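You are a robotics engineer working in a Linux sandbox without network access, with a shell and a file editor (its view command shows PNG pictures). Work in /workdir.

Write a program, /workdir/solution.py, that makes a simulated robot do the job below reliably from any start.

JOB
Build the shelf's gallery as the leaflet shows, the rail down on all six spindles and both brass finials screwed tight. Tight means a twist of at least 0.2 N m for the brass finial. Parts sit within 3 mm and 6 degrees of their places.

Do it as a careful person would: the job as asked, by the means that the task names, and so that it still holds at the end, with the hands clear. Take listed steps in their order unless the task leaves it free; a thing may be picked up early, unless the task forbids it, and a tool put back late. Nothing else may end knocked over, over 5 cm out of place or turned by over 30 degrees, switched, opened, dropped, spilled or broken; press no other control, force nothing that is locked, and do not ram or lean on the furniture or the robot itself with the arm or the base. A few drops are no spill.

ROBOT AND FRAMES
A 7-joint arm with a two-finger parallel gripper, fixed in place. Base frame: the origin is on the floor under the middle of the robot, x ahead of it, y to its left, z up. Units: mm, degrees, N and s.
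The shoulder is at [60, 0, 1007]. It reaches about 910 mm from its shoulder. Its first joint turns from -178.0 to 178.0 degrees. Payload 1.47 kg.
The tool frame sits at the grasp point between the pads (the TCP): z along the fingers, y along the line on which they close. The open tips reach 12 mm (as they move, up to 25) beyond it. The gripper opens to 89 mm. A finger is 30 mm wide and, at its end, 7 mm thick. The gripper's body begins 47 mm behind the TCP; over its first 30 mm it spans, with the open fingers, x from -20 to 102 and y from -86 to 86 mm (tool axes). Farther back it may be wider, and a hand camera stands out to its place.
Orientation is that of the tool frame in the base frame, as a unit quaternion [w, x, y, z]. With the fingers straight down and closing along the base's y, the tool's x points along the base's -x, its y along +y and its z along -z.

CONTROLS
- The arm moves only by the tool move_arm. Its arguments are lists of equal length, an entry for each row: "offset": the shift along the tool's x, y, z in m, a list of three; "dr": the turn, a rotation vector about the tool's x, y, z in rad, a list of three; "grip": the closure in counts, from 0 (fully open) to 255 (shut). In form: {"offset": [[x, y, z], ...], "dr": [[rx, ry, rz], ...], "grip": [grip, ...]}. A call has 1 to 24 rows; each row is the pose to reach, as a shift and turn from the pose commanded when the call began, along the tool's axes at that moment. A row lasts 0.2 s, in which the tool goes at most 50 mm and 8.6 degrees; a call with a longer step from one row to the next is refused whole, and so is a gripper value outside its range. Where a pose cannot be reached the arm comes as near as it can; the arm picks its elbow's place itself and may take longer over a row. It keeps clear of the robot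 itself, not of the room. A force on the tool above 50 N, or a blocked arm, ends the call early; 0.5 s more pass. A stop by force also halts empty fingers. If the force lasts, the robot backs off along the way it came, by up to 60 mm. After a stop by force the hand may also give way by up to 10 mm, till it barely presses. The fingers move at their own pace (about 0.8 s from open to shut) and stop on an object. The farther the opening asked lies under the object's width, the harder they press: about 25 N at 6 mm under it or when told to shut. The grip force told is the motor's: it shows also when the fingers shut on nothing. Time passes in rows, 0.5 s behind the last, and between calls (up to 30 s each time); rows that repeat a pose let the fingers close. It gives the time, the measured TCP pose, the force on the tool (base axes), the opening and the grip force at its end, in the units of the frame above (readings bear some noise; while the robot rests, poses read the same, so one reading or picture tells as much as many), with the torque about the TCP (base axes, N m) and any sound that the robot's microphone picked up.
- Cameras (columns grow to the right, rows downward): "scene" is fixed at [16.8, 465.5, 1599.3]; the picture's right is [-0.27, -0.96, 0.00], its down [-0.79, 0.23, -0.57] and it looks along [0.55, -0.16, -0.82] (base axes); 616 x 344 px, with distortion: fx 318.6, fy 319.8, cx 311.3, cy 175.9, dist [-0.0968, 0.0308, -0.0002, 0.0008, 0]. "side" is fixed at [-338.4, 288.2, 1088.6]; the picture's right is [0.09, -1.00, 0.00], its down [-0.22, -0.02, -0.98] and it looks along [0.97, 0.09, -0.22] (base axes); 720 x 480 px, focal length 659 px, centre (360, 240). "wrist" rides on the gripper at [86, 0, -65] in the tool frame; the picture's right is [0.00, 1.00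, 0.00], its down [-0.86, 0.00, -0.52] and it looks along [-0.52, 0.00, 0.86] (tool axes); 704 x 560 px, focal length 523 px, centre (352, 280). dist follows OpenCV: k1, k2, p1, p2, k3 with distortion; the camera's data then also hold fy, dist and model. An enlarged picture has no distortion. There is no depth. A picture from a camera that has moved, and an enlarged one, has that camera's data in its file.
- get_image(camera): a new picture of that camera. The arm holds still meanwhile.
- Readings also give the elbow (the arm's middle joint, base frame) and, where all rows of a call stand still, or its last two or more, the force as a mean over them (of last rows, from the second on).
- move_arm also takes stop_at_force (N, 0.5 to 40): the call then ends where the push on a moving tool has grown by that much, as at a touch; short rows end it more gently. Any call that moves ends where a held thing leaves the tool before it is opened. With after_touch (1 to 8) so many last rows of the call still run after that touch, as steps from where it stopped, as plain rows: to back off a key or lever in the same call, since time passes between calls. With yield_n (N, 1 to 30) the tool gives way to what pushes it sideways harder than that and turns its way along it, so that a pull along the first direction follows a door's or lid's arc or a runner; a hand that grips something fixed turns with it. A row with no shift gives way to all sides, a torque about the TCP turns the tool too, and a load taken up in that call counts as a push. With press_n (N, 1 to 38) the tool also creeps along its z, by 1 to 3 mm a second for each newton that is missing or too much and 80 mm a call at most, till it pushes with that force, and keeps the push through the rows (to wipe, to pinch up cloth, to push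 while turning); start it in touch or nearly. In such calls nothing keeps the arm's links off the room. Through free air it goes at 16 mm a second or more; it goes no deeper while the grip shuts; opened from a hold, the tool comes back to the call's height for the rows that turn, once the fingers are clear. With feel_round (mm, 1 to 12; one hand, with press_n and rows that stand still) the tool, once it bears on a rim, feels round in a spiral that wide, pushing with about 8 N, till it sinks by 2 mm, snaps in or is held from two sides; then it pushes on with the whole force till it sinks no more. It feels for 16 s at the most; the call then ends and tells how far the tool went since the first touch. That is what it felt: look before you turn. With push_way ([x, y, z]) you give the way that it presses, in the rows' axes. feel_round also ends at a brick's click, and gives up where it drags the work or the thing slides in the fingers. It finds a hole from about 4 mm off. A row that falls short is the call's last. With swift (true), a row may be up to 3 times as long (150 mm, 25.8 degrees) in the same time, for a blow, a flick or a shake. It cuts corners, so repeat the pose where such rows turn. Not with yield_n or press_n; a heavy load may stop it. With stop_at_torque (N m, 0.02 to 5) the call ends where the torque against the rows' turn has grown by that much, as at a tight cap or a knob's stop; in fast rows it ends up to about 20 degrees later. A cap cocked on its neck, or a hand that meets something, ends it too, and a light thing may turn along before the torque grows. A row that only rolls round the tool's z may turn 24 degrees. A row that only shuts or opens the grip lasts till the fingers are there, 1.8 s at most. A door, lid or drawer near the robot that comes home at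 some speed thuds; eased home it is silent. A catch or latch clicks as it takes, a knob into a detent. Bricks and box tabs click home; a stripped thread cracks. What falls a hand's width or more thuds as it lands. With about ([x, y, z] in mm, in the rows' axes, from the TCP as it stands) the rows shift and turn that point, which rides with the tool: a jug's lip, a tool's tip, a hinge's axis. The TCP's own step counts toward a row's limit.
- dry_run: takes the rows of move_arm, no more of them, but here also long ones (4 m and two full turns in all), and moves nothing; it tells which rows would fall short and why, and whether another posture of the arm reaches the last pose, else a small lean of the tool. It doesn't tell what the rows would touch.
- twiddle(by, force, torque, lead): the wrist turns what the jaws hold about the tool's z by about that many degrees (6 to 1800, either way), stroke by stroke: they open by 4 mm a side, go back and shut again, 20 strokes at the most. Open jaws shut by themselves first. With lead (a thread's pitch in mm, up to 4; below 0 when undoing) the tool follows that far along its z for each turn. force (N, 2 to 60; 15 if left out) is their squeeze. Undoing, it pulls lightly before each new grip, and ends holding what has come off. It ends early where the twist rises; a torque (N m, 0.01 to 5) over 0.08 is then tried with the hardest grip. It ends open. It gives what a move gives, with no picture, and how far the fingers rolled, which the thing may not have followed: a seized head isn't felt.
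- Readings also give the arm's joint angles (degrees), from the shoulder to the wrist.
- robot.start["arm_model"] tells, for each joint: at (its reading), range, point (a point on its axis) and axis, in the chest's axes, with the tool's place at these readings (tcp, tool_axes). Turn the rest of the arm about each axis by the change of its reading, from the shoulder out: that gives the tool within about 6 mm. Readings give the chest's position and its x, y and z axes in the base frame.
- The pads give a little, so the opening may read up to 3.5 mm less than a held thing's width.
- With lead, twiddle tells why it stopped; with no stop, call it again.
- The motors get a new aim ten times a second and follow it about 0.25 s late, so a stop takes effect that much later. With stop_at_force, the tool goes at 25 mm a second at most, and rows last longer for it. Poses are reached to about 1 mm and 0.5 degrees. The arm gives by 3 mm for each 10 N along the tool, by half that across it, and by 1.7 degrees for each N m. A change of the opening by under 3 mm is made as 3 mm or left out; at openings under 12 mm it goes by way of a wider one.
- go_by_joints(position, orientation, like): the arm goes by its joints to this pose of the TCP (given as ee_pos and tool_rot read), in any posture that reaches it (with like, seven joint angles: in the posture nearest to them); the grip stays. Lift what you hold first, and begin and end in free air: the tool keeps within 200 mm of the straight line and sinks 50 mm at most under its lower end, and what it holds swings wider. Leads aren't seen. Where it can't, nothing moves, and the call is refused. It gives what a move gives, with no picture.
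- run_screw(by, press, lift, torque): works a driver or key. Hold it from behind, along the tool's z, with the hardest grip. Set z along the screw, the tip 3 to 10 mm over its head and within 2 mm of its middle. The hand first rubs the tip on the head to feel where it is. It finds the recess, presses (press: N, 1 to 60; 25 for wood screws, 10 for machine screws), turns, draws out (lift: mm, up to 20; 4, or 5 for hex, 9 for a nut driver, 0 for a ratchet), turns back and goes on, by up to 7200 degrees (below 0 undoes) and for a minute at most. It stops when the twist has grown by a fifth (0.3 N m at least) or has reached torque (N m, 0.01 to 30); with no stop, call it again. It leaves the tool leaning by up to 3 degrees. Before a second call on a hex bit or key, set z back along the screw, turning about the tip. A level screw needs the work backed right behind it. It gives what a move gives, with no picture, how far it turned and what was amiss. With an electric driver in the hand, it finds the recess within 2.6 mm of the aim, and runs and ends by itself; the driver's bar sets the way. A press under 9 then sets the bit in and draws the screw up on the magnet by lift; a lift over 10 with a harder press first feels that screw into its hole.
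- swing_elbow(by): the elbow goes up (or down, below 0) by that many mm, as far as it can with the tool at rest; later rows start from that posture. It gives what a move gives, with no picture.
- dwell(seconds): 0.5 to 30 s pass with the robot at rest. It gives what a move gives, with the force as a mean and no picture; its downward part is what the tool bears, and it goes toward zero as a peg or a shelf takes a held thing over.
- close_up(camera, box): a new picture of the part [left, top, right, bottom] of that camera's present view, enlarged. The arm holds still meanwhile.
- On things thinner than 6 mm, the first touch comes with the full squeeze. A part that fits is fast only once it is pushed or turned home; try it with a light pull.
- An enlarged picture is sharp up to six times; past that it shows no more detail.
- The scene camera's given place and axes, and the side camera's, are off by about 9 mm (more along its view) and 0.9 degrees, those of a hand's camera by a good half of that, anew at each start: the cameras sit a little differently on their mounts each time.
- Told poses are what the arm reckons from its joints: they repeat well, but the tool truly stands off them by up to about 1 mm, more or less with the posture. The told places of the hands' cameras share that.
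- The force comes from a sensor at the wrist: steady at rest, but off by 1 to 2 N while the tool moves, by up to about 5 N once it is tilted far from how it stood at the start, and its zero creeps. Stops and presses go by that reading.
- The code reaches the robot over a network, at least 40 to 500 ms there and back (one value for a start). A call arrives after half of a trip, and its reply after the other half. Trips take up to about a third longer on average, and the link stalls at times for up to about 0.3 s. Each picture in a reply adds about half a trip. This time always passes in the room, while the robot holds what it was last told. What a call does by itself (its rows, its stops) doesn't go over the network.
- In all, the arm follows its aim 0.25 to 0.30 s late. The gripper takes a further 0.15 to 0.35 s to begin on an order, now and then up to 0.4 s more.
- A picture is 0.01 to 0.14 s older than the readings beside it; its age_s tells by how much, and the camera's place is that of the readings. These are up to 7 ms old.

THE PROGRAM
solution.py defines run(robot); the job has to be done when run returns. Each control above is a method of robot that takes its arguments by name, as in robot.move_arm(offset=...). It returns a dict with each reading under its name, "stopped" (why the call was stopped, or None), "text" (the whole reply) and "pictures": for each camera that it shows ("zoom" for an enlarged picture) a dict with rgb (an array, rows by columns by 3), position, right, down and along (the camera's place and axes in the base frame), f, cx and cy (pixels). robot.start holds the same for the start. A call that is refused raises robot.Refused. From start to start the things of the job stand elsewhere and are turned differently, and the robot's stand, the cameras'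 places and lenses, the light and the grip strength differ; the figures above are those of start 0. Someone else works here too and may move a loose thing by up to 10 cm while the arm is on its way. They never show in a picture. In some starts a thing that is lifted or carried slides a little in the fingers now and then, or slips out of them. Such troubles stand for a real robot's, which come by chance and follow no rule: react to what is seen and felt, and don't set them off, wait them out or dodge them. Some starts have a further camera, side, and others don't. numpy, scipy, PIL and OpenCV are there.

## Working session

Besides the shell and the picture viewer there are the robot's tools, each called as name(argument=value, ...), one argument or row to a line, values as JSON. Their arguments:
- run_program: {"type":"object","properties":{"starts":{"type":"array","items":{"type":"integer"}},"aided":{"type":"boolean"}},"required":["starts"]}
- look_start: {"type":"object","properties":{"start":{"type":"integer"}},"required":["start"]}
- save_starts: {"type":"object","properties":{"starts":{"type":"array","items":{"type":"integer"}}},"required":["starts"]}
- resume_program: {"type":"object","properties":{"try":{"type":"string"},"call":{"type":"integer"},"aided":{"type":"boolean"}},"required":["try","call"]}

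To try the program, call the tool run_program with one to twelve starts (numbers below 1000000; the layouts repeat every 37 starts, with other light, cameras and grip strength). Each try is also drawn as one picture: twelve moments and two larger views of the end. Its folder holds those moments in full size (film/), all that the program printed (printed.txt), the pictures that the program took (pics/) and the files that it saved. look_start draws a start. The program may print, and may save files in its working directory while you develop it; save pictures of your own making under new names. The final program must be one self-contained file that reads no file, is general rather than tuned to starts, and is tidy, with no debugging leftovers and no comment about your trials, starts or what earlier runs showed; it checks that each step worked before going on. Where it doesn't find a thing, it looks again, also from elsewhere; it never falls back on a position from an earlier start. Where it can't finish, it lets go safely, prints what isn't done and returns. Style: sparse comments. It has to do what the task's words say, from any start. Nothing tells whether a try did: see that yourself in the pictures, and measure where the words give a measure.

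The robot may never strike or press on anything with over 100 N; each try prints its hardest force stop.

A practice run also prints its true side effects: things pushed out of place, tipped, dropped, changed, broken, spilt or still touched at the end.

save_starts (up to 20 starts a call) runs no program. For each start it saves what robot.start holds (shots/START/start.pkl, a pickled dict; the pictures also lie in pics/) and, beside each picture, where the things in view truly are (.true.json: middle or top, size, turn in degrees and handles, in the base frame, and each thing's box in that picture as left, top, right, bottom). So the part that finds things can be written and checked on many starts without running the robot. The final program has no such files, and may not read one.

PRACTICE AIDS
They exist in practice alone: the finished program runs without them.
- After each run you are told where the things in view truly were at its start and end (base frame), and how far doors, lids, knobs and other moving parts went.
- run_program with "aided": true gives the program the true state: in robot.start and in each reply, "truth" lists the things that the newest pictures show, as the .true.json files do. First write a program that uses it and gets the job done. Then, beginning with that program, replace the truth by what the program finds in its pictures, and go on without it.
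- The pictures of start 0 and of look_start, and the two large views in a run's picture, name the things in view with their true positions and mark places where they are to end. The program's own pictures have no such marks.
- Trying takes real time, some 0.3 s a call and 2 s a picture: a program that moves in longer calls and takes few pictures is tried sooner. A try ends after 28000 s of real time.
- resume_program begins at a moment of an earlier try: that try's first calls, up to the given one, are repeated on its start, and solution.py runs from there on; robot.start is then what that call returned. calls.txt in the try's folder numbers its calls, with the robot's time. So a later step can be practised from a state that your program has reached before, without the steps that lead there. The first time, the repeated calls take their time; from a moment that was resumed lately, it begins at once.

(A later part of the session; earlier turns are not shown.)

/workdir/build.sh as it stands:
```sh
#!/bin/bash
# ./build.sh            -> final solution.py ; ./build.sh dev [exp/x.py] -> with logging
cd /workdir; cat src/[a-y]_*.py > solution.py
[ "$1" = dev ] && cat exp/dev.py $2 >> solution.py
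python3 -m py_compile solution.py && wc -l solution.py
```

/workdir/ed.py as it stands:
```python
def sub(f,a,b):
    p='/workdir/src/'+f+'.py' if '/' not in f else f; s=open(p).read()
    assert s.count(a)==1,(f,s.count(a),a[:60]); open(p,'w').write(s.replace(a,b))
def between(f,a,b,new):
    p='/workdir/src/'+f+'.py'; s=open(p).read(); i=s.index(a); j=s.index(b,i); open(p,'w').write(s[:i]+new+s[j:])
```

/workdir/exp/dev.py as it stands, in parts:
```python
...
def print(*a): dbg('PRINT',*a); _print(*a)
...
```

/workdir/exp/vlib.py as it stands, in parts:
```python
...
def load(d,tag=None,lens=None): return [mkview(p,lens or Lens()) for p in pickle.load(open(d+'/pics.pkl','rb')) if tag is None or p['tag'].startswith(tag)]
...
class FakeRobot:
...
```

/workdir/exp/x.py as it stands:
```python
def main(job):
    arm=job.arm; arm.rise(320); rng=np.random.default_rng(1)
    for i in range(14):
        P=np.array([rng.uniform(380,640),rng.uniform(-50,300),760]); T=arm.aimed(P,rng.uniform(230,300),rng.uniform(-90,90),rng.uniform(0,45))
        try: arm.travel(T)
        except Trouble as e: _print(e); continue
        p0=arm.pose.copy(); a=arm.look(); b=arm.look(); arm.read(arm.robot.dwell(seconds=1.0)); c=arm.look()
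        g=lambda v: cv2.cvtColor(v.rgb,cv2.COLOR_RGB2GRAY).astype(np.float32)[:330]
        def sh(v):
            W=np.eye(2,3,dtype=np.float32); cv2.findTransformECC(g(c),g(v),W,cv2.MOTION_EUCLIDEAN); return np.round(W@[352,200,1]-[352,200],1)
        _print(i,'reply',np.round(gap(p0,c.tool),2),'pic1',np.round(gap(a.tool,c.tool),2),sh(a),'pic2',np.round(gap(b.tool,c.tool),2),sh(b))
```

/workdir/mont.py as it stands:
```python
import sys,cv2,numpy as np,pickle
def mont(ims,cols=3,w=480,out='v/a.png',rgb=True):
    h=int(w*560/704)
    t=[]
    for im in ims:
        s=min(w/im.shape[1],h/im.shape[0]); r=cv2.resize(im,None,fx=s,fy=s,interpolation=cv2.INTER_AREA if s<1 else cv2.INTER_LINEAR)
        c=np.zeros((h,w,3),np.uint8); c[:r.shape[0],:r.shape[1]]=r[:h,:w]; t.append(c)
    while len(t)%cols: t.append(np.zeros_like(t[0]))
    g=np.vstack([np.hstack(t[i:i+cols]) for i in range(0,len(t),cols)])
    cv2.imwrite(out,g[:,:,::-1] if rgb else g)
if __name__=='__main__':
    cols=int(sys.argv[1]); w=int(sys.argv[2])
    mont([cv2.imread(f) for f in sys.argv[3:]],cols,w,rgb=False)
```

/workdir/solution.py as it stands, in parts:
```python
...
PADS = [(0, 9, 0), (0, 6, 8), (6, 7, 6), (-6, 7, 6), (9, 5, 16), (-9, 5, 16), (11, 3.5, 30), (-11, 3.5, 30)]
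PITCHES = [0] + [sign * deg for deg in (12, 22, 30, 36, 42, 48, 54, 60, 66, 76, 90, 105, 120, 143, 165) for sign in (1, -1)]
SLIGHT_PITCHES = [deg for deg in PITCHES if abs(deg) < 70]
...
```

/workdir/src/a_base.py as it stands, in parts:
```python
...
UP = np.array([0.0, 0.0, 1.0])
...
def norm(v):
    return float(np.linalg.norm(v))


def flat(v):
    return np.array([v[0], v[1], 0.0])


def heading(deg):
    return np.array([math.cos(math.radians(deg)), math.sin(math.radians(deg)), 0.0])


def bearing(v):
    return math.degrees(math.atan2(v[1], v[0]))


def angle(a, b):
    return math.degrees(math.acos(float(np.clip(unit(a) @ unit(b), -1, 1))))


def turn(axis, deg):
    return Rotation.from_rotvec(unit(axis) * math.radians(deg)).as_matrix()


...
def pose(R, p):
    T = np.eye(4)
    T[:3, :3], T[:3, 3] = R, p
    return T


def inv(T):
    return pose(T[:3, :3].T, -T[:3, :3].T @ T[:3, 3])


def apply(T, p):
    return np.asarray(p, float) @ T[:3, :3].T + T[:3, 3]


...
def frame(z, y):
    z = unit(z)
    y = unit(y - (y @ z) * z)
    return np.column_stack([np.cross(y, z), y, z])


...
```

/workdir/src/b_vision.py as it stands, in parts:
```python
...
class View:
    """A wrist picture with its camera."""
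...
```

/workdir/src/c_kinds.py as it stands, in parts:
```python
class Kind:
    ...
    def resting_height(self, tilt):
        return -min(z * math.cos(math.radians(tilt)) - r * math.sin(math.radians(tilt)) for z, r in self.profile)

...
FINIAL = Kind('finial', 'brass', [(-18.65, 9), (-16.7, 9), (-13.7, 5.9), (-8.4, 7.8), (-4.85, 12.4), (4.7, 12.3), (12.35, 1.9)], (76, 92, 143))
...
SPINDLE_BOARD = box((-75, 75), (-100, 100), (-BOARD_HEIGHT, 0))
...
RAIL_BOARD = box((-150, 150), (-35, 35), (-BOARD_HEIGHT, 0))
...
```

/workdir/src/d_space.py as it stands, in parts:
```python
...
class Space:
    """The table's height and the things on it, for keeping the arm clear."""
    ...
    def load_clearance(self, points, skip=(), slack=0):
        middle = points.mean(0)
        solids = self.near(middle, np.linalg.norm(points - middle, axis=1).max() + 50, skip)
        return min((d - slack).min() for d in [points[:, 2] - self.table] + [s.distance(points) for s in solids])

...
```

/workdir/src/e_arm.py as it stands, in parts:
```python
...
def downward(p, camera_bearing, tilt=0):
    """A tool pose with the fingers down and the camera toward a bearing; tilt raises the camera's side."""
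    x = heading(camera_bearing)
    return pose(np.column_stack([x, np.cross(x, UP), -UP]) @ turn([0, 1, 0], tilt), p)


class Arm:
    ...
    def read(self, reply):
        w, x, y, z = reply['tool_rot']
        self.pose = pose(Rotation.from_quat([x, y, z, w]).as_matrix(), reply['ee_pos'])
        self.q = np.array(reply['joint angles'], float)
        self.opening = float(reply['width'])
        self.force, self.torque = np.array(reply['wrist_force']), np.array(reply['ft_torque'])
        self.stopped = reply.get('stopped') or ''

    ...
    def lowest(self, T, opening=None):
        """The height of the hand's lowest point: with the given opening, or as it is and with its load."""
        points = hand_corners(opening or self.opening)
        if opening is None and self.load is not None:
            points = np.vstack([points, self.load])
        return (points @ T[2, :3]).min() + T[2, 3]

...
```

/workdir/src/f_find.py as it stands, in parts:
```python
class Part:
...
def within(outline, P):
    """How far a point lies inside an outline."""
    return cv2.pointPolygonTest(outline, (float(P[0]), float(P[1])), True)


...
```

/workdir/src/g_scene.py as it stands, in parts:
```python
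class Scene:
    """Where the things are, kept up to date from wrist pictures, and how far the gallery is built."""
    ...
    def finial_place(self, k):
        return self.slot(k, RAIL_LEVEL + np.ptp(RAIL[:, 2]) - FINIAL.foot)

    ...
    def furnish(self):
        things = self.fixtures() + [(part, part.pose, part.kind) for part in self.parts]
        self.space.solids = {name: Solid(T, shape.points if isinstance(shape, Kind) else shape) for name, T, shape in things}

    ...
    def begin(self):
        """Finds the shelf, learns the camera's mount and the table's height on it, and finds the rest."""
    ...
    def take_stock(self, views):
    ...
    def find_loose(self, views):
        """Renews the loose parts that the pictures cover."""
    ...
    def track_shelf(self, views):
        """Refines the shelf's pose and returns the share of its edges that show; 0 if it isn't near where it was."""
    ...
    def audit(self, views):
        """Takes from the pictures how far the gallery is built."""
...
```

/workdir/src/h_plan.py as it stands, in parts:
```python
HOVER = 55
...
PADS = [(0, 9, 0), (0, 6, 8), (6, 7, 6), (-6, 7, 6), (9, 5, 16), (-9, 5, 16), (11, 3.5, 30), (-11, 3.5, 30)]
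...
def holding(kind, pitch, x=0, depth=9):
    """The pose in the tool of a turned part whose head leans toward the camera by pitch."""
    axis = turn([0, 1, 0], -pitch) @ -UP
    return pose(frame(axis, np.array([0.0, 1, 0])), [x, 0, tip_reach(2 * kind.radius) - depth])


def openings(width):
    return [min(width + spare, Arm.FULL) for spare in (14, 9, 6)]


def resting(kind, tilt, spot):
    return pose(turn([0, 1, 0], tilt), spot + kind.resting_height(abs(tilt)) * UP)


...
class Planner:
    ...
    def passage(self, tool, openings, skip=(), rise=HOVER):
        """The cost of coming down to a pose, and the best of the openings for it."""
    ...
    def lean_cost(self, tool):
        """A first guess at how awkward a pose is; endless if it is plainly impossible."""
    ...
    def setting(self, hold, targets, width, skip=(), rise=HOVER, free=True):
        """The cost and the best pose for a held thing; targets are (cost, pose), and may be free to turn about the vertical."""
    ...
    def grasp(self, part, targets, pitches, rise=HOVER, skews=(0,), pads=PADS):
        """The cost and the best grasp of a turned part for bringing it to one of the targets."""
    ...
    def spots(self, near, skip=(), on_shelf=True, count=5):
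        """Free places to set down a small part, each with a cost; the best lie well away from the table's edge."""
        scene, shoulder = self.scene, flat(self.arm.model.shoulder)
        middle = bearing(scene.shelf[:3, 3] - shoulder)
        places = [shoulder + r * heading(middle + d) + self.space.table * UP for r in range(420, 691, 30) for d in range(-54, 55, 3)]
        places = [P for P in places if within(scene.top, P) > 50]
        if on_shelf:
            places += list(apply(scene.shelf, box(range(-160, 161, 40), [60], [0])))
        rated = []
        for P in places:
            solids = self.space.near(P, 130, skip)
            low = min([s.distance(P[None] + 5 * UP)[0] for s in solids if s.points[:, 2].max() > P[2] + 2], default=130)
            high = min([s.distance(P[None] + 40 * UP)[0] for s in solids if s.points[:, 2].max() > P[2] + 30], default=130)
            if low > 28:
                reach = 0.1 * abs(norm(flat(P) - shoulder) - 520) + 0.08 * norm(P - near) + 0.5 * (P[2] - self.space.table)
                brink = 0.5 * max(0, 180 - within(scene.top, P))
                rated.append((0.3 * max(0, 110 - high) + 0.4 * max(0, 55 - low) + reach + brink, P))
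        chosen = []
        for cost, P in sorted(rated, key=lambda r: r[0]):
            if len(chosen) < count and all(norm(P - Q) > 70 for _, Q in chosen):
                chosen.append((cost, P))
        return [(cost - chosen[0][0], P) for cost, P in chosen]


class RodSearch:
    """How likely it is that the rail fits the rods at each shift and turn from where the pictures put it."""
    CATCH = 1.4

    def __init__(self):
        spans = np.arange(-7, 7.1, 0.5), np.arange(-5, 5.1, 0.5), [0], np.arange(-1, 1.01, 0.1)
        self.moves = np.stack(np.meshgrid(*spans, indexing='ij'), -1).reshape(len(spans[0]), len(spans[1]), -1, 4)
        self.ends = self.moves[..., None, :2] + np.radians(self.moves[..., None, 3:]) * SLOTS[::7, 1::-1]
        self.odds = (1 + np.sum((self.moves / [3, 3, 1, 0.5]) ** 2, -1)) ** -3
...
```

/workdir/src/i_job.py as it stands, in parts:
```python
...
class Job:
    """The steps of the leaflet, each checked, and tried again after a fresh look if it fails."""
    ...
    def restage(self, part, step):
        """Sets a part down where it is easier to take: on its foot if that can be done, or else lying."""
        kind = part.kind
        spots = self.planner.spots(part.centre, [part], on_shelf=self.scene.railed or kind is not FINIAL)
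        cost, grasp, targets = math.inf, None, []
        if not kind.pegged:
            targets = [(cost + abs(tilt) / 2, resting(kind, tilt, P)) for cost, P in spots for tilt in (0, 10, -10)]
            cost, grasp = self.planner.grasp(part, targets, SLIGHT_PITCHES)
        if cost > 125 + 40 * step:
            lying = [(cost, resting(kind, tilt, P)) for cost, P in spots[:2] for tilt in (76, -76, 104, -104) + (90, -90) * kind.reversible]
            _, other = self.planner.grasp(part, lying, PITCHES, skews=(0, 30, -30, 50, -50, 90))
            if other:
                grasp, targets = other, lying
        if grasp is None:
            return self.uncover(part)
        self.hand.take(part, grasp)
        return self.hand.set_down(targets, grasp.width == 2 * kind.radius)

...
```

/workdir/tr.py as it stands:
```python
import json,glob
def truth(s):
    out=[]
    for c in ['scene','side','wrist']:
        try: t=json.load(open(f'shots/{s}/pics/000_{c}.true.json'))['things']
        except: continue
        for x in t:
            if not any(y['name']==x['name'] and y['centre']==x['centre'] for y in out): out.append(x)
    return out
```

```bash
cd /workdir && cat > exp/t2022.py <<'E'
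exec(open('exp/vlib.py').read())
import json,os
e='runs/063_start2022'
calls=[l.split() for l in open(e+'/calls.txt') if l[0].isdigit()]
shots=[int(c[0]) for c in calls if c[3]=='get_image']
pics=dict(zip(shots,sorted([p for p in glob.glob(e+'/pics/*.png') if not os.path.basename(p).startswith('000')],key=lambda f:int(os.path.basename(f).split('_')[0]))))
class Replay:
    Refused=KeyError
    def __init__(s): s.start=pickle.load(open('shots/24/start.pkl','rb'))
arm=Arm(Replay(),Space(740)); sc=Scene(arm)
def V(c,opening=88.8):
    j=json.load(open(pics[c][:-3]+'json')); j['rgb']=cv2.imread(pics[c])[:,:,::-1].copy()
    return View(j,arm.lens,opening)
it=iter(shots); arm.look=lambda: V(next(it)); arm.travel=lambda T: None; arm.rise=lambda h: None
sc.begin(); print('next',next(it)); print(sc.shelf[:3,3],sc.space.table)
def show():
    for p in sc.parts: print('  ',p.kind.name,p.centre,p.axis)
sc.seated=set(range(8)); sc.railed=True; sc.capped={0}; sc.parts=[]; sc.furnish()
vs=[V(c,38) for c in shots if 340<=c<=357]; print(len(vs),sc.track_shelf(vs)); sc.capped={0,7}; sc.audit(vs); sc.take_stock(vs); print(sc.capped); show()
out={}
for name,(a,b) in dict(far=(358,365),far2=(572,580),b=(630,636),c=(648,657),d=(664,671),e=(1700,1712)).items():
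    cl=[V(c,38) for c in shots if a<=c<=b][-2:] 
    if name in 'bcde' : sc.parts=[]
    sc.find_loose(cl); print(name,[c for c in shots if a<=c<=b]); show(); out[name]=[p.pose for p in sc.parts if p.kind is FINIAL]
pickle.dump(dict(out=out,mount=arm.lens.mount,pine=arm.lens.pine,table=sc.space.table,shelf=sc.shelf,seated=sc.seated,rail=None,railed=True,capped=sc.capped,leaflet=sc.leaflet,top=sc.top,boards=[(c is RAIL_BOARD,T) for c,T in sc.boards]),open('exp/s2022.pkl','wb'))
mont([V(c).rgb for c in (327,332,360,364,584,590)],3,420)
E
time python3 exp/t2022.py
```

```text
next 35
[542.44 346.55 761.96] 739.959881794877
9 0.5969656992084432
{0}
   finial [891.    78.73 752.28] [ 0.93 -0.36 -0.05]
far [360, 364]
   finial [890.74  78.88 751.46] [ 0.93 -0.35 -0.03]
far2 [572, 575, 579]
   finial [890.62  79.05 752.09] [ 0.94 -0.35 -0.02]
b [631, 635]
   finial [695.51 260.44 775.02] [0.5  0.82 0.27]
c [648, 655, 657]
   finial [640.79 329.3  774.8 ] [-0.83 -0.51  0.24]
d [667]
e [1700, 1706]Traceback (most recent call last):
  File "/workdir/exp/t2022.py", line 26, in <module>
    mont([V(c).rgb for c in (327,332,360,364,584,590)],3,420)
          ~^^^
  File "/workdir/exp/t2022.py", line 12, in V
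    j=json.load(open(pics[c][:-3]+'json')); j['rgb']=cv2.imread(pics[c])[:,:,::-1].copy()
                     ~~~~^^^
KeyError: 327

real	0m58.351s
user	0m59.348s
sys	0m2.736s
```

```bash
cd /workdir && cat > exp/t2022b.py <<'E'
exec(open('exp/vlib.py').read())
S=pickle.load(open('exp/s2022.pkl','rb'))
def scene(T):
    job=Job(FakeRobot(24)); sc=job.scene; job.space.table=S['table']
    sc.shelf,sc.seated,sc.rail,sc.railed,sc.capped,sc.leaflet,sc.top=(S[k] for k in 'shelf seated rail railed capped leaflet top'.split())
    sc.boards=[(RAIL_BOARD if r else SPINDLE_BOARD,B) for r,B in S['boards']]; sc.parts=[Part(FINIAL,T)]; sc.furnish()
    class H:
        def take(s,part,g): s.g=g; sc.parts.remove(part); sc.furnish()
        def set_down(s,targets,m):
            c,T=job.planner.setting(s.g.hold,targets,s.g.width); tilt=angle(T[:3,2],UP)
            rest=0 if tilt<20 else min(FINIAL.tilts,key=lambda t:abs(t-(tilt if tilt<90 else 76)))
            print('     take lean %.0f w %.0f -> %s tilt %.0f head %.0f (out %.0f) cost %.0f  shelf-frame %s'%(angle(s.g.tool[:3,2],-UP),s.g.width,T[:3,3].round(),tilt,bearing(T[:3,2]),bearing(T[:3,3]-job.arm.model.shoulder),c,apply(inv(sc.shelf),T[:3,3]).round()))
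            base=T[2,3]-FINIAL.resting_height(tilt)
            p=Part(FINIAL,pose(turn(UP,bearing(T[:3,2]))@turn([0,1,0],rest),[T[0,3],T[1,3],base+FINIAL.resting_height(rest)])); sc.parts.append(p); sc.furnish(); return p
    job.hand=H(); return job
def play(T,n=4):
    job=scene(T); part=job.scene.parts[0]; t=time.time()
    for step in range(n):
        c,g=job.planner.grasp(part,[(0,job.scene.finial_place(7))],[0],HOVER,pads=PADS[:2])
        if g: print('   done in',step,'%.0fs'%(time.time()-t)); return step
        try: part=job.restage(part,step)
        except Trouble as e: print('   ',e); return
    print('   loops')
if __name__=='__main__' and len(sys.argv)<2:
    for k in 'far far2 b c'.split():
        T=S['out'][k][0]; print(k,T[:3,3],T[:3,2]); play(T)
E
python3 exp/t2022b.py
```

```text
far [890.74  78.88 751.46] [ 0.93 -0.35 -0.03]
    no way to take the finial
far2 [890.62  79.05 752.09] [ 0.94 -0.35 -0.02]
     take lean 32 w 25 -> [697. 274. 775.] tilt 104 head 30 (out 23) cost 71  shelf-frame [160.  60.  13.]
     take lean 0 w 25 -> [640. 330. 775.] tilt 76 head -105 (out 30) cost 42  shelf-frame [80. 60. 13.]
     take lean 0 w 25 -> [583. 386. 775.] tilt 76 head -150 (out 36) cost 13  shelf-frame [ 0. 60. 13.]
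     take lean 0 w 25 -> [583. 386. 775.] tilt 76 head -150 (out 36) cost 10  shelf-frame [ 0. 60. 13.]
   loops
b [695.51 260.44 775.02] [0.5  0.82 0.27]
     take lean 2 w 25 -> [640. 330. 775.] tilt 76 head -150 (out 30) cost 17  shelf-frame [80. 60. 13.]
     take lean 10 w 25 -> [640. 330. 775.] tilt 76 head -150 (out 30) cost 9  shelf-frame [80. 60. 13.]
     take lean 10 w 25 -> [640. 330. 775.] tilt 76 head -150 (out 30) cost 9  shelf-frame [80. 60. 13.]
     take lean 10 w 25 -> [640. 330. 775.] tilt 76 head -150 (out 30) cost 9  shelf-frame [80. 60. 13.]
   loops
c [640.79 329.3  774.8 ] [-0.83 -0.51  0.24]
     take lean 10 w 25 -> [640. 330. 775.] tilt 76 head -150 (out 30) cost 9  shelf-frame [80. 60. 13.]
     take lean 10 w 25 -> [640. 330. 775.] tilt 76 head -150 (out 30) cost 9  shelf-frame [80. 60. 13.]
     take lean 10 w 25 -> [640. 330. 775.] tilt 76 head -150 (out 30) cost 9  shelf-frame [80. 60. 13.]
     take lean 10 w 25 -> [640. 330. 775.] tilt 76 head -150 (out 30) cost 9  shelf-frame [80. 60. 13.]
   loops
```

```bash
cd /workdir; PYTHONPATH=. python3 - <<'E'
from ed import *
sub('h_plan','''        return [(cost - chosen[0][0], P) for cost, P in chosen]
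''','''        return [(cost - chosen[0][0], P) for cost, P in chosen]

    def lying_spots(self, part):
        """Places for a lying part; the best leave room for a hand that leans over it from the robot's side."""
        rated = []
        for cost, P in self.spots(part.centre, [part], on_shelf=part.kind is not FINIAL, count=10):
            tools = [downward(P + 33 * UP, bearing(P - self.arm.model.shoulder) + swing, 40) for swing in (0, 35, -35)]
            rated.append((cost + 40 * sum(self.passage(T, [40], [part])[1] is None for T in tools), P))
        rated.sort(key=lambda r: r[0])
        return [(cost - rated[0][0], P) for cost, P in rated[:2]]
''')
sub('i_job','''            lying = [(cost, resting(kind, tilt, P)) for cost, P in spots[:2] for tilt in (76, -76, 104, -104) + (90, -90) * kind.reversible]
''','''            tilts = (76, -76, 104, -104) + (90, -90) * kind.reversible
            lying = [(cost, resting(kind, tilt, P)) for cost, P in self.planner.lying_spots(part) for tilt in tilts]
''')
E
cat > exp/t2022d.py <<'E'
import sys; sys.argv.append('x')
exec(open('exp/t2022b.py').read())
T=S['out']['far'][0]; job=scene(T); pl=job.planner; arm=job.arm; part=job.scene.parts[0]
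level=frame(part.axis,np.cross(UP,part.axis))
for pitch in (-112,-120,-128,-135,-143,-150):
    row=[]
    for x,depth,_ in PADS:
        if x>0: continue
        for half in (0,180):
            tool=pose(level@turn(UP,half),part.centre)@inv(holding(FINIAL,pitch,x,depth))
            if tool[2,2]<-0.3: row.append('%d/%.0f: low %.1f lc %.0f pass %.0f'%(x,angle(tool[:3,2],-UP),arm.lowest(tool,24.8)-S['table'],pl.lean_cost(tool),pl.passage(tool,openings(24.8))[0]))
    print(pitch,' | '.join(row))
E
python3 exp/t2022d.py; python3 exp/t2022b.py
```

```text
-112 0/20: low -2.2 lc inf pass inf | 0/20: low 0.6 lc inf pass inf | -6/20: low -2.4 lc inf pass inf | -9/20: low -1.6 lc inf pass inf | -11/20: low -0.9 lc inf pass inf
-120 0/28: low -3.6 lc inf pass inf | 0/28: low -1.0 lc inf pass inf | -6/28: low -4.7 lc inf pass inf | -9/28: low -4.4 lc inf pass inf | -11/28: low -4.0 lc inf pass inf
-128 0/36: low -4.8 lc 39 pass inf | 0/36: low -2.3 lc 39 pass inf | -6/36: low -6.7 lc 38 pass inf | -9/36: low -6.9 lc 37 pass inf | -11/36: low -6.9 lc 36 pass inf
-135 0/43: low -15.6 lc 36 pass inf | 0/43: low -13.4 lc 35 pass inf | -6/43: low -18.2 lc 34 pass inf | -9/43: low -18.8 lc 33 pass inf | -11/43: low -19.1 lc 33 pass inf
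-143 0/51: low -34.5 lc 33 pass inf | 0/51: low -32.6 lc 32 pass inf | -6/51: low -38.0 lc 32 pass inf | -9/51: low -39.1 lc 31 pass inf | -11/51: low -39.7 lc 30 pass inf
-150 0/58: low -50.4 lc 32 pass inf | 0/58: low -48.8 lc 31 pass inf | -6/58: low -54.4 lc 31 pass inf | -9/58: low -56.0 lc 30 pass inf | -11/58: low -56.9 lc 30 pass inf
far [890.74  78.88 751.46] [ 0.93 -0.35 -0.03]
     take lean 51 w 25 -> [236. 636. 753.] tilt 104 head -0 (out 75) cost 63  shelf-frame [-423.   -6.   -9.]
     take lean 10 w 25 -> [236. 636. 760.] tilt 10 head -0 (out 75) cost 47  shelf-frame [-423.   -6.   -2.]
   done in 2 7s
far2 [890.62  79.05 752.09] [ 0.94 -0.35 -0.02]
     take lean 52 w 25 -> [236. 636. 753.] tilt 104 head -0 (out 75) cost 63  shelf-frame [-423.   -6.   -9.]
     take lean 10 w 25 -> [236. 636. 760.] tilt 10 head -0 (out 75) cost 47  shelf-frame [-423.   -6.   -2.]
   done in 2 7s
b [695.51 260.44 775.02] [0.5  0.82 0.27]
     take lean 2 w 25 -> [404. 376. 753.] tilt 76 head 180 (out 48) cost 25  shelf-frame [-120.  -73.   -9.]
     take lean 34 w 25 -> [384. 394. 760.] tilt 10 head -30 (out 51) cost 35  shelf-frame [-147.  -74.   -2.]
   done in 2 26s
c [640.79 329.3  774.8 ] [-0.83 -0.51  0.24]
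     take lean 10 w 25 -> [404. 376. 753.] tilt 76 head -135 (out 48) cost 5  shelf-frame [-120.  -73.   -9.]
     take lean 28 w 25 -> [384. 394. 760.] tilt 10 head -30 (out 51) cost 50  shelf-frame [-147.  -74.   -2.]
   done in 2 34s
```

```bash
cd /workdir && cat > exp/t2022c.py <<'E'
import sys,io,contextlib; half=int(sys.argv[1]); N=int(sys.argv[2])
exec(open('exp/t2022b.py').read())
for d in sorted(glob.glob('runs/060_*'))[half::2]:
    R=rec(d); S=dict(R[max(R)]); S['capped']={0}; rng=np.random.default_rng(int(d[-4:])); res=[]
    while len(res)<N:
        job=scene(np.eye(4)); sc=job.scene; sh=flat(job.arm.model.shoulder)
        if len(res)==0: P=apply(sc.shelf,[rng.uniform(-190,190),rng.uniform(30,80),0])
        else: P=sh+rng.uniform(400,850)*heading(bearing(sc.shelf[:3,3]-sh)+rng.uniform(-48,48))+S['table']*UP
        tilt=rng.choice([76,76,92,92,143]); T=pose(turn(UP,rng.uniform(0,360))@turn([0,1,0],tilt),P+FINIAL.resting_height(tilt)*UP)
        if within(sc.top,P)<20 or job.space.load_clearance(apply(T,FINIAL.points)+[0,0,1])<0.3: continue
        o=io.StringIO()
        with contextlib.redirect_stdout(o): r=play(T,5)
        res.append(r)
        if r is None or r>3: print(d[-4:],'FAIL' if r is None else 'slow',T[:3,3].round(),T[:3,2].round(2),'r %.0f'%norm(flat(P)-sh),'shelf',apply(inv(sc.shelf),P).round(),'\n'+o.getvalue(),flush=True)
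    print(d[-4:],res,flush=True)
E
(OMP_NUM_THREADS=1 python3 exp/t2022c.py 0 8 > /tmp/a0.txt 2>&1 &) ; OMP_NUM_THREADS=1 timeout 560 python3 exp/t2022c.py 1 8 > /tmp/a1.txt 2>&1; cat /tmp/a0.txt /tmp/a1.txt | cut -c1-130
```

```text
1024 [2, 1, 1, 1, 2, 2, 2, 1]
1026 FAIL [328. 353. 750.] [ 0.23  0.56 -0.8 ] r 443 shelf [-108.  -45.  -22.] 
    no way to take the finial

1026 [1, 1, 1, 2, 2, 2, 2, None]
1028 FAIL [874.  17. 751.] [ 0.57  0.21 -0.8 ] r 814 shelf [504.  86. -22.] 
    no way to take the finial

1028 FAIL [493. 688. 751.] [ 0.23 -0.56 -0.8 ] r 813 shelf [-229.  325.  -22.] 
    no way to take the finial

1028 [2, 2, 1, 2, None, 2, 2, None]
1030 FAIL [522. 469. 772.] [-0.54 -0.27 -0.8 ] r 658 shelf [-100.   31.    0.] 
    no way to take the finial

1030 FAIL [633. 480. 751.] [ 0.19 -0.57 -0.8 ] r 747 shelf [-31. 119. -22.] 
    no way to take the finial

1030 [None, None, 2, 1, 1, 2, 1, 2]
1032 [2, 2, 2, 2, 2, 2, 2, 1]
1025 [1, 1, 2, 2, 2, 2, 2, 2]
1027 FAIL [119. 821. 751.] [ 0.29  0.53 -0.8 ] r 823 shelf [-504.  141.  -22.] 
    no way to take the finial

1027 [2, 2, 2, None, 1, 1, 2, 1]
1029 [2, 2, 1, 1, 2, 2, 1, 2]
1031 FAIL [426. 168. 751.] [ 0.6  -0.09 -0.8 ] r 402 shelf [ 68. -58. -22.] 
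    no way to take the finial

1031 FAIL [500. 655. 753.] [ 0.39 -0.89  0.24] r 789 shelf [-218.  344.  -22.] 
    no way to take the finial

1031 [1, None, 1, None, 1, 2, 2, 2]
1033 [2, 2, 2, 1, 2, 2, 1, 2]
1035 FAIL [310. 567. 751.] [ 0.04 -0.6  -0.8 ] r 620 shelf [-233.   33.  -22.] 
    no way to take the finial

1035 FAIL [851. 131. 751.] [ 0.55 -0.24 -0.8 ] r 802 shelf [455. 121. -22.] 
    no way to take the finial

1035 [2, 2, None, 2, None, 2, 2, 1]
```

```bash
cd /workdir && PYTHONPATH=. python3 - <<'E'
from ed import *
sub('i_job','''            tilts = (76, -76, 104, -104) + (90, -90) * kind.reversible
            lying = [(cost, resting(kind, tilt, P)) for cost, P in self.planner.lying_spots(part) for tilt in tilts]
''','''            lying = [(cost + 100 * (tilt > 104), resting(kind, sign * tilt, P))
                     for cost, P in self.planner.lying_spots(part) for tilt in (76, 104, kind.tilts[-1]) for sign in (1, -1)]
''')
sub('h_plan','105, 120, 143, 165)','105, 120, 131, 143, 154, 165, 176)')
E
cat > exp/t2022e.py <<'E'
import sys,re; half=int(sys.argv[1])
exec(open('exp/t2022b.py').read())
L=[l for f in ('/tmp/a0.txt','/tmp/a1.txt') for l in open(f) if 'FAIL' in l]
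for l in L[half::2]:
    R=rec('runs/060_start'+l[:4]); S=dict(R[max(R)]); S['capped']={0}
    P,z=[np.array(x.split(),float) for x in re.findall(r'\[([^\]]*)\]',l)[:2]]
    tilt=min(FINIAL.tilts,key=lambda t:abs(t-angle(z,UP))); base=S['table']+22*(P[2]>765)
    print(l.strip()); play(pose(turn(UP,bearing(z))@turn([0,1,0],tilt),[P[0],P[1],base+FINIAL.resting_height(tilt)]),5)
E
(OMP_NUM_THREADS=1 python3 exp/t2022e.py 0 > /tmp/b0.txt 2>&1 &) ; OMP_NUM_THREADS=1 python3 exp/t2022e.py 1 > /tmp/b1.txt 2>&1; sleep 20; cat /tmp/b0.txt /tmp/b1.txt | cut -c1-90
```

```text
1026 FAIL [328. 353. 750.] [ 0.23  0.56 -0.8 ] r 443 shelf [-108.  -45.  -22.]
     take lean 0 w 32 -> [506. 445. 750.] tilt 143 head -165 (out 45) cost 111  shelf-fram
     take lean 34 w 25 -> [506. 445. 759.] tilt 10 head -45 (out 45) cost 38  shelf-frame 
   done in 2 8s
1028 FAIL [493. 688. 751.] [ 0.23 -0.56 -0.8 ] r 813 shelf [-229.  325.  -22.]
     take lean 41 w 32 -> [418. 519. 751.] tilt 143 head -105 (out 55) cost 126  shelf-fra
     take lean 34 w 25 -> [418. 519. 760.] tilt 10 head 135 (out 55) cost 33  shelf-frame 
   done in 2 5s
1030 FAIL [633. 480. 751.] [ 0.19 -0.57 -0.8 ] r 747 shelf [-31. 119. -22.]
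     take lean 23 w 32 -> [392. 463. 751.] tilt 143 head -135 (out 54) cost 117  shelf-fra
     take lean 34 w 25 -> [392. 463. 760.] tilt 10 head -15 (out 54) cost 37  shelf-frame 
   done in 2 13s
1031 FAIL [426. 168. 751.] [ 0.6  -0.09 -0.8 ] r 402 shelf [ 68. -58. -22.]
     take lean 0 w 32 -> [565. 324. 751.] tilt 143 head -135 (out 33) cost 109  shelf-fram
     take lean 34 w 25 -> [565. 324. 760.] tilt 10 head -60 (out 33) cost 32  shelf-frame 
   done in 2 9s
1035 FAIL [310. 567. 751.] [ 0.04 -0.6  -0.8 ] r 620 shelf [-233.   33.  -22.]
     take lean 41 w 32 -> [530. 505. 751.] tilt 143 head -60 (out 47) cost 135  shelf-fram
     take lean 54 w 25 -> [530. 505. 759.] tilt 0 head 0 (out 47) cost 19  shelf-frame [-3
   done in 2 7s
1028 FAIL [874.  17. 751.] [ 0.57  0.21 -0.8 ] r 814 shelf [504.  86. -22.]
     take lean 33 w 25 -> [750. -19. 751.] tilt 143 head -60 (out -2) cost 149  shelf-fram
     take lean 13 w 25 -> [750. -19. 760.] tilt 10 head 60 (out -2) cost 45  shelf-frame [
   done in 2 2s
1030 FAIL [522. 469. 772.] [-0.54 -0.27 -0.8 ] r 658 shelf [-100.   31.    0.]
     take lean 5 w 25 -> [416. 445. 751.] tilt 143 head -135 (out 51) cost 105  shelf-fram
     take lean 34 w 25 -> [397. 422. 760.] tilt 10 head -45 (out 51) cost 31  shelf-frame 
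   done in 2 16s
1027 FAIL [119. 821. 751.] [ 0.29  0.53 -0.8 ] r 823 shelf [-504.  141.  -22.]
     take lean 41 w 25 -> [ 66. 690. 751.] tilt 143 head 150 (out 89) cost 153  shelf-fram
     take lean 13 w 25 -> [ 66. 690. 760.] tilt 10 head 150 (out 89) cost 46  shelf-frame 
   done in 2 3s
1031 FAIL [500. 655. 753.] [ 0.39 -0.89  0.24] r 789 shelf [-218.  344.  -22.]
    no way to take the finial
1035 FAIL [851. 131. 751.] [ 0.55 -0.24 -0.8 ] r 802 shelf [455. 121. -22.]
     take lean 33 w 25 -> [747.  61. 751.] tilt 143 head 60 (out 5) cost 149  shelf-frame 
     take lean 13 w 25 -> [747.  61. 760.] tilt 10 head -60 (out 5) cost 46  shelf-frame [
   done in 2 2s
```

```bash
cd /workdir && mkdir -p runs/x2022 && python3 - <<'E'
import pickle
S=pickle.load(open('exp/s2022.pkl','rb')); o=S.pop('out')
S.update(n=357,parts=[('finial',o['far'][0])],hold=None,kind=None,tight={0},ready=True,truth=None)
pickle.dump([S],open('runs/x2022/pics.pkl','wb'))
E
sed -n 355,359p runs/063_start2022/calls.txt; python3 resume.py x2022 357 exp/none.py 356
```

```text
355 888.0 s get_image
356 890.2 s go_by_joints
357 890.5 s get_image
358 908.2 s go_by_joints
359 910.1 s go_by_joints
2348 solution.py
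```

resume_program(
  try="063_start2022",
  call=356,
  aided=true,
)

```text
start 2022: the program ran to its end; ended at 1399 s after 172 calls; force stops 0; side effects: none; picture: runs/064_start2022/film.png
truly, at the start (base frame, mm): pine shelf board middle [567.0, 372.0, 791.0], turned -45.0 degrees; white gallery spindle middle [268.0, 559.0, 787.0], turned -45.0 degrees; green gallery spindle middle [318.0, 509.0, 787.0], turned -45.0 degrees; white gallery spindle middle [311.0, 601.0, 787.0], turned -45.0 degrees; gallery post middle [190.0, 565.0, 768.0], turned 142.0 degrees; white gallery spindle middle [664.0, 52.0, 787.0], turned -45.0 degrees; green gallery spindle middle [714.0, 3.0, 787.0], turned -45.0 degrees; white gallery spindle middle [706.0, 95.0, 787.0], turned -45.0 degrees; gallery post middle [806.0, 111.0, 777.0], turned -63.0 degrees; gallery rail middle [485.0, 254.0, 763.0], turned 139.0 degrees; brass finial middle [341.0, 623.0, 761.0], turned -152.0 degrees; brass finial middle [888.0, 86.0, 752.0], turned 159.0 degrees; spindle board middle [332.0, 573.0, 749.0], turned -45.0 degrees
truly, at the end (base frame, mm): pine shelf board middle [601.0, 390.0, 791.0], turned -56.0 degrees; white gallery spindle middle [558.0, 393.0, 790.0], turned -86.0 degrees; green gallery spindle middle [529.0, 436.0, 790.0], turned -72.0 degrees; white gallery spindle middle [500.0, 479.0, 790.0], turned -42.0 degrees; gallery post middle [472.0, 523.0, 790.0], turned 116.0 degrees; white gallery spindle middle [644.0, 263.0, 790.0], turned -42.0 degrees; green gallery spindle middle [615.0, 306.0, 790.0], turned -25.0 degrees; white gallery spindle middle [586.0, 349.0, 790.0], turned -41.0 degrees; gallery post middle [673.0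, 219.0, 790.0], turned -58.0 degrees; gallery rail middle [573.0, 371.0, 825.0], turned 124.0 degrees; brass finial middle [471.0, 523.0, 847.0], turned 162.0 degrees; brass finial middle [672.0, 219.0, 847.0], turned -83.0 degrees; baluster board middle [728.0, 66.0, 749.0], turned -45.0 degrees; rail board middle [514.0, 222.0, 748.0], turned -32.0 degrees
looking again: the arm was stopped: the held thing left the tool; the commanded pose is now the measured one
looking again: no clear way for the arm
looking again: the shelf is not to be found
the gallery is built
```

```bash
cd /workdir; W=175 ./lg 064_start2022 | head -60
```

```text
> cap_next
< inspect finial@[890.8  78.9 751.8]/92 share 0.79 d [-0.    0.01 -0.01] r [ 0.    0.01 -0.  ] [359, 363] 8s
< grasp (inf None)  
> restage finial@[890.8  78.9 751.8]/92 0
< grasp (inf None)  
< grasp (137.95 G(psi131 lean39 x-9 z20 open38.8 w25))  
#364 2  p [823.9   4.6 843.2] F [ 0.7  0.4 -0.7] w 38.7 
#366 dwell  {'seconds': 0.5} p [824.5   4.4 880.9] F [ 0.4  0.3 -0.6] w 38.7 
hover fit share 0.87 d [ 0.19  0.15 -0.24] r [ 0.09 -1.17 -0.  ] [369]
#370 1  p [884.7  80.8 828. ] F [ 0.6 -0.2 -0.5] w 38.7 
#371 17 {'sf': 4.0} p [885.3  81.  773.3] F [ 0.7  0.3 -0.5] w 38.7 
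#372 2  p [885.2  81.1 773.2] F [ 0.7  0.4 -0.4] w 24.8 
#373 6  p [885.   80.6 799. ] F [ 0.3  0.  -1.2] w 24.8 
> set_down list12 True
route [24, 99, 99, 29] turn 77
< measure_hold False share 0.78 d [-0.59 -0.08 -0.61] r 0.1 v377 
#378 1  p [404.3 376.5 804.3] F [ 0.5 -0.1 -1. ] w 24.8 
#379 14 {'sf': 2.5} p [404.  377.2 774.2] F [ 0.4 -0.1 -0.1] w 24.8 stopped in row 12: TOUCH
< land -1.56  13s
#380 2  p [403.9 376.3 774.4] F [ 0.5  0.2 -0.5] w 31.6 
#381 4  p [403.7 376.2 829.2] F [ 0.3 -0.1 -0.6] w 31.6 
< set_down finial@[404.2 377.2 751.5]/104  15s
< restage finial@[404.2 377.2 751.5]/104  29s
< inspect finial@[397.1 377.3 753.5]/74 share 0.79 d [ 0.   -0.01  0.02] r [ 0.13  0.2  -0.  ] [384, 386] 5s
< grasp (inf None)  
> restage finial@[397.1 377.3 753.5]/74 1
< grasp (177.48 G(psi-48 lean30 x-11 z22 open30.8 w25))  
< grasp (54.12 G(psi-76 lean2 x0 z16 open30.8 w25))  
#387 2  p [406.4 409.1 881.5] F [ 0.2  0.4 -0.3] w 31.6 
hover fit share 0.88 d [ 0.53 -0.05 -0.1 ] r [ 0.01  0.29 -0.  ] [390]
#391 1  p [396.5 377.5 825.2] F [ 0.7  0.4 -0.6] w 31.6 
#392 17 {'sf': 4.0} p [396.8 377.7 769.4] F [ 0.5 -0.1 -0.4] w 31.6 
#393 2  p [396.7 377.6 769.4] F [ 0.3  0.  -0.3] w 24.8 
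#394 6  p [396.5 377.6 794.8] F [ 0.3  0.2 -1. ] w 24.8 
> set_down list12 True
route [24, 119, 119, 29] turn 115
#395 go_by_joints   p [396.5 377.6 890.4] F [ 0.6  0.5 -0.4] w 0.0 the held thing left the tool; the commanded pose is now the measured one
#396 dwell  {'seconds': 0.5} p [396.5 377.5 890.1] F [ 0.6  0.5 -0.3] w 0.0 
! land the arm was stopped: the held thing left the tool; the commanded pose is now the measured one
! set_down the arm was stopped: the held thing left the tool; the commanded pose is now the measured one
! restage the arm was stopped: the held thing left the tool; the commanded pose is now the measured one
! cap_next the arm was stopped: the held thing left the tool; the commanded pose is now the measured one
PRINT looking again: the arm was stopped: the held thing left the tool; the commanded pose is now the measured one
> put_away
#397 2  p [396.5 377.5 890.1] F [ 0.7  0.5 -0.3] w 32.0 
#398 11 {'sf': 8} p [396.4 377.3 945.4] F [ 0.6  0.2 -0.4] w 32.0 
> survey
< track_shelf 0.74 share 0.74 d [ 5.   -0.16  0.42] r [ 0.    0.   -0.05] [400, 402, 404] 
standing finial -2.61 share 0.79 d [-0.09 -0.13 -2.61] r [-0.34 -0.37  0.  ] [400, 402, 404]
< audit None seated [0, 1, 2, 3, 4, 5, 6, 7] railed True capped {0} 
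< take_stock None table 740.0 rail None boards 3 leaflet True parts finial@[398.6 377.2 752.5]/90 9s
> cap_next
< inspect finial@[398.3 377.1 751.9]/92 share 0.74 d [-0.05 -0.03 -0.01] r [0.15 0.09 0.  ] [416, 418] 9s
< grasp (inf None)  
> restage finial@[398.3 377.1 751.9]/92 0
< grasp (inf None)  
< grasp (51.60 G(psi-90 lean2 x-6 z18 open30.8 w25))  
#419 2  p [398.5 407.  883.7] F [ 0.3  0.3 -0.5] w 32.0 
hover fit share 0.98 d [0.01 0.4  0.51] r [0.01 0.39 0.  ] [422]
#423 1  p [393.2 378.1 825.3] F [ 0.5  0.1 -0.5] w 32.0 
```

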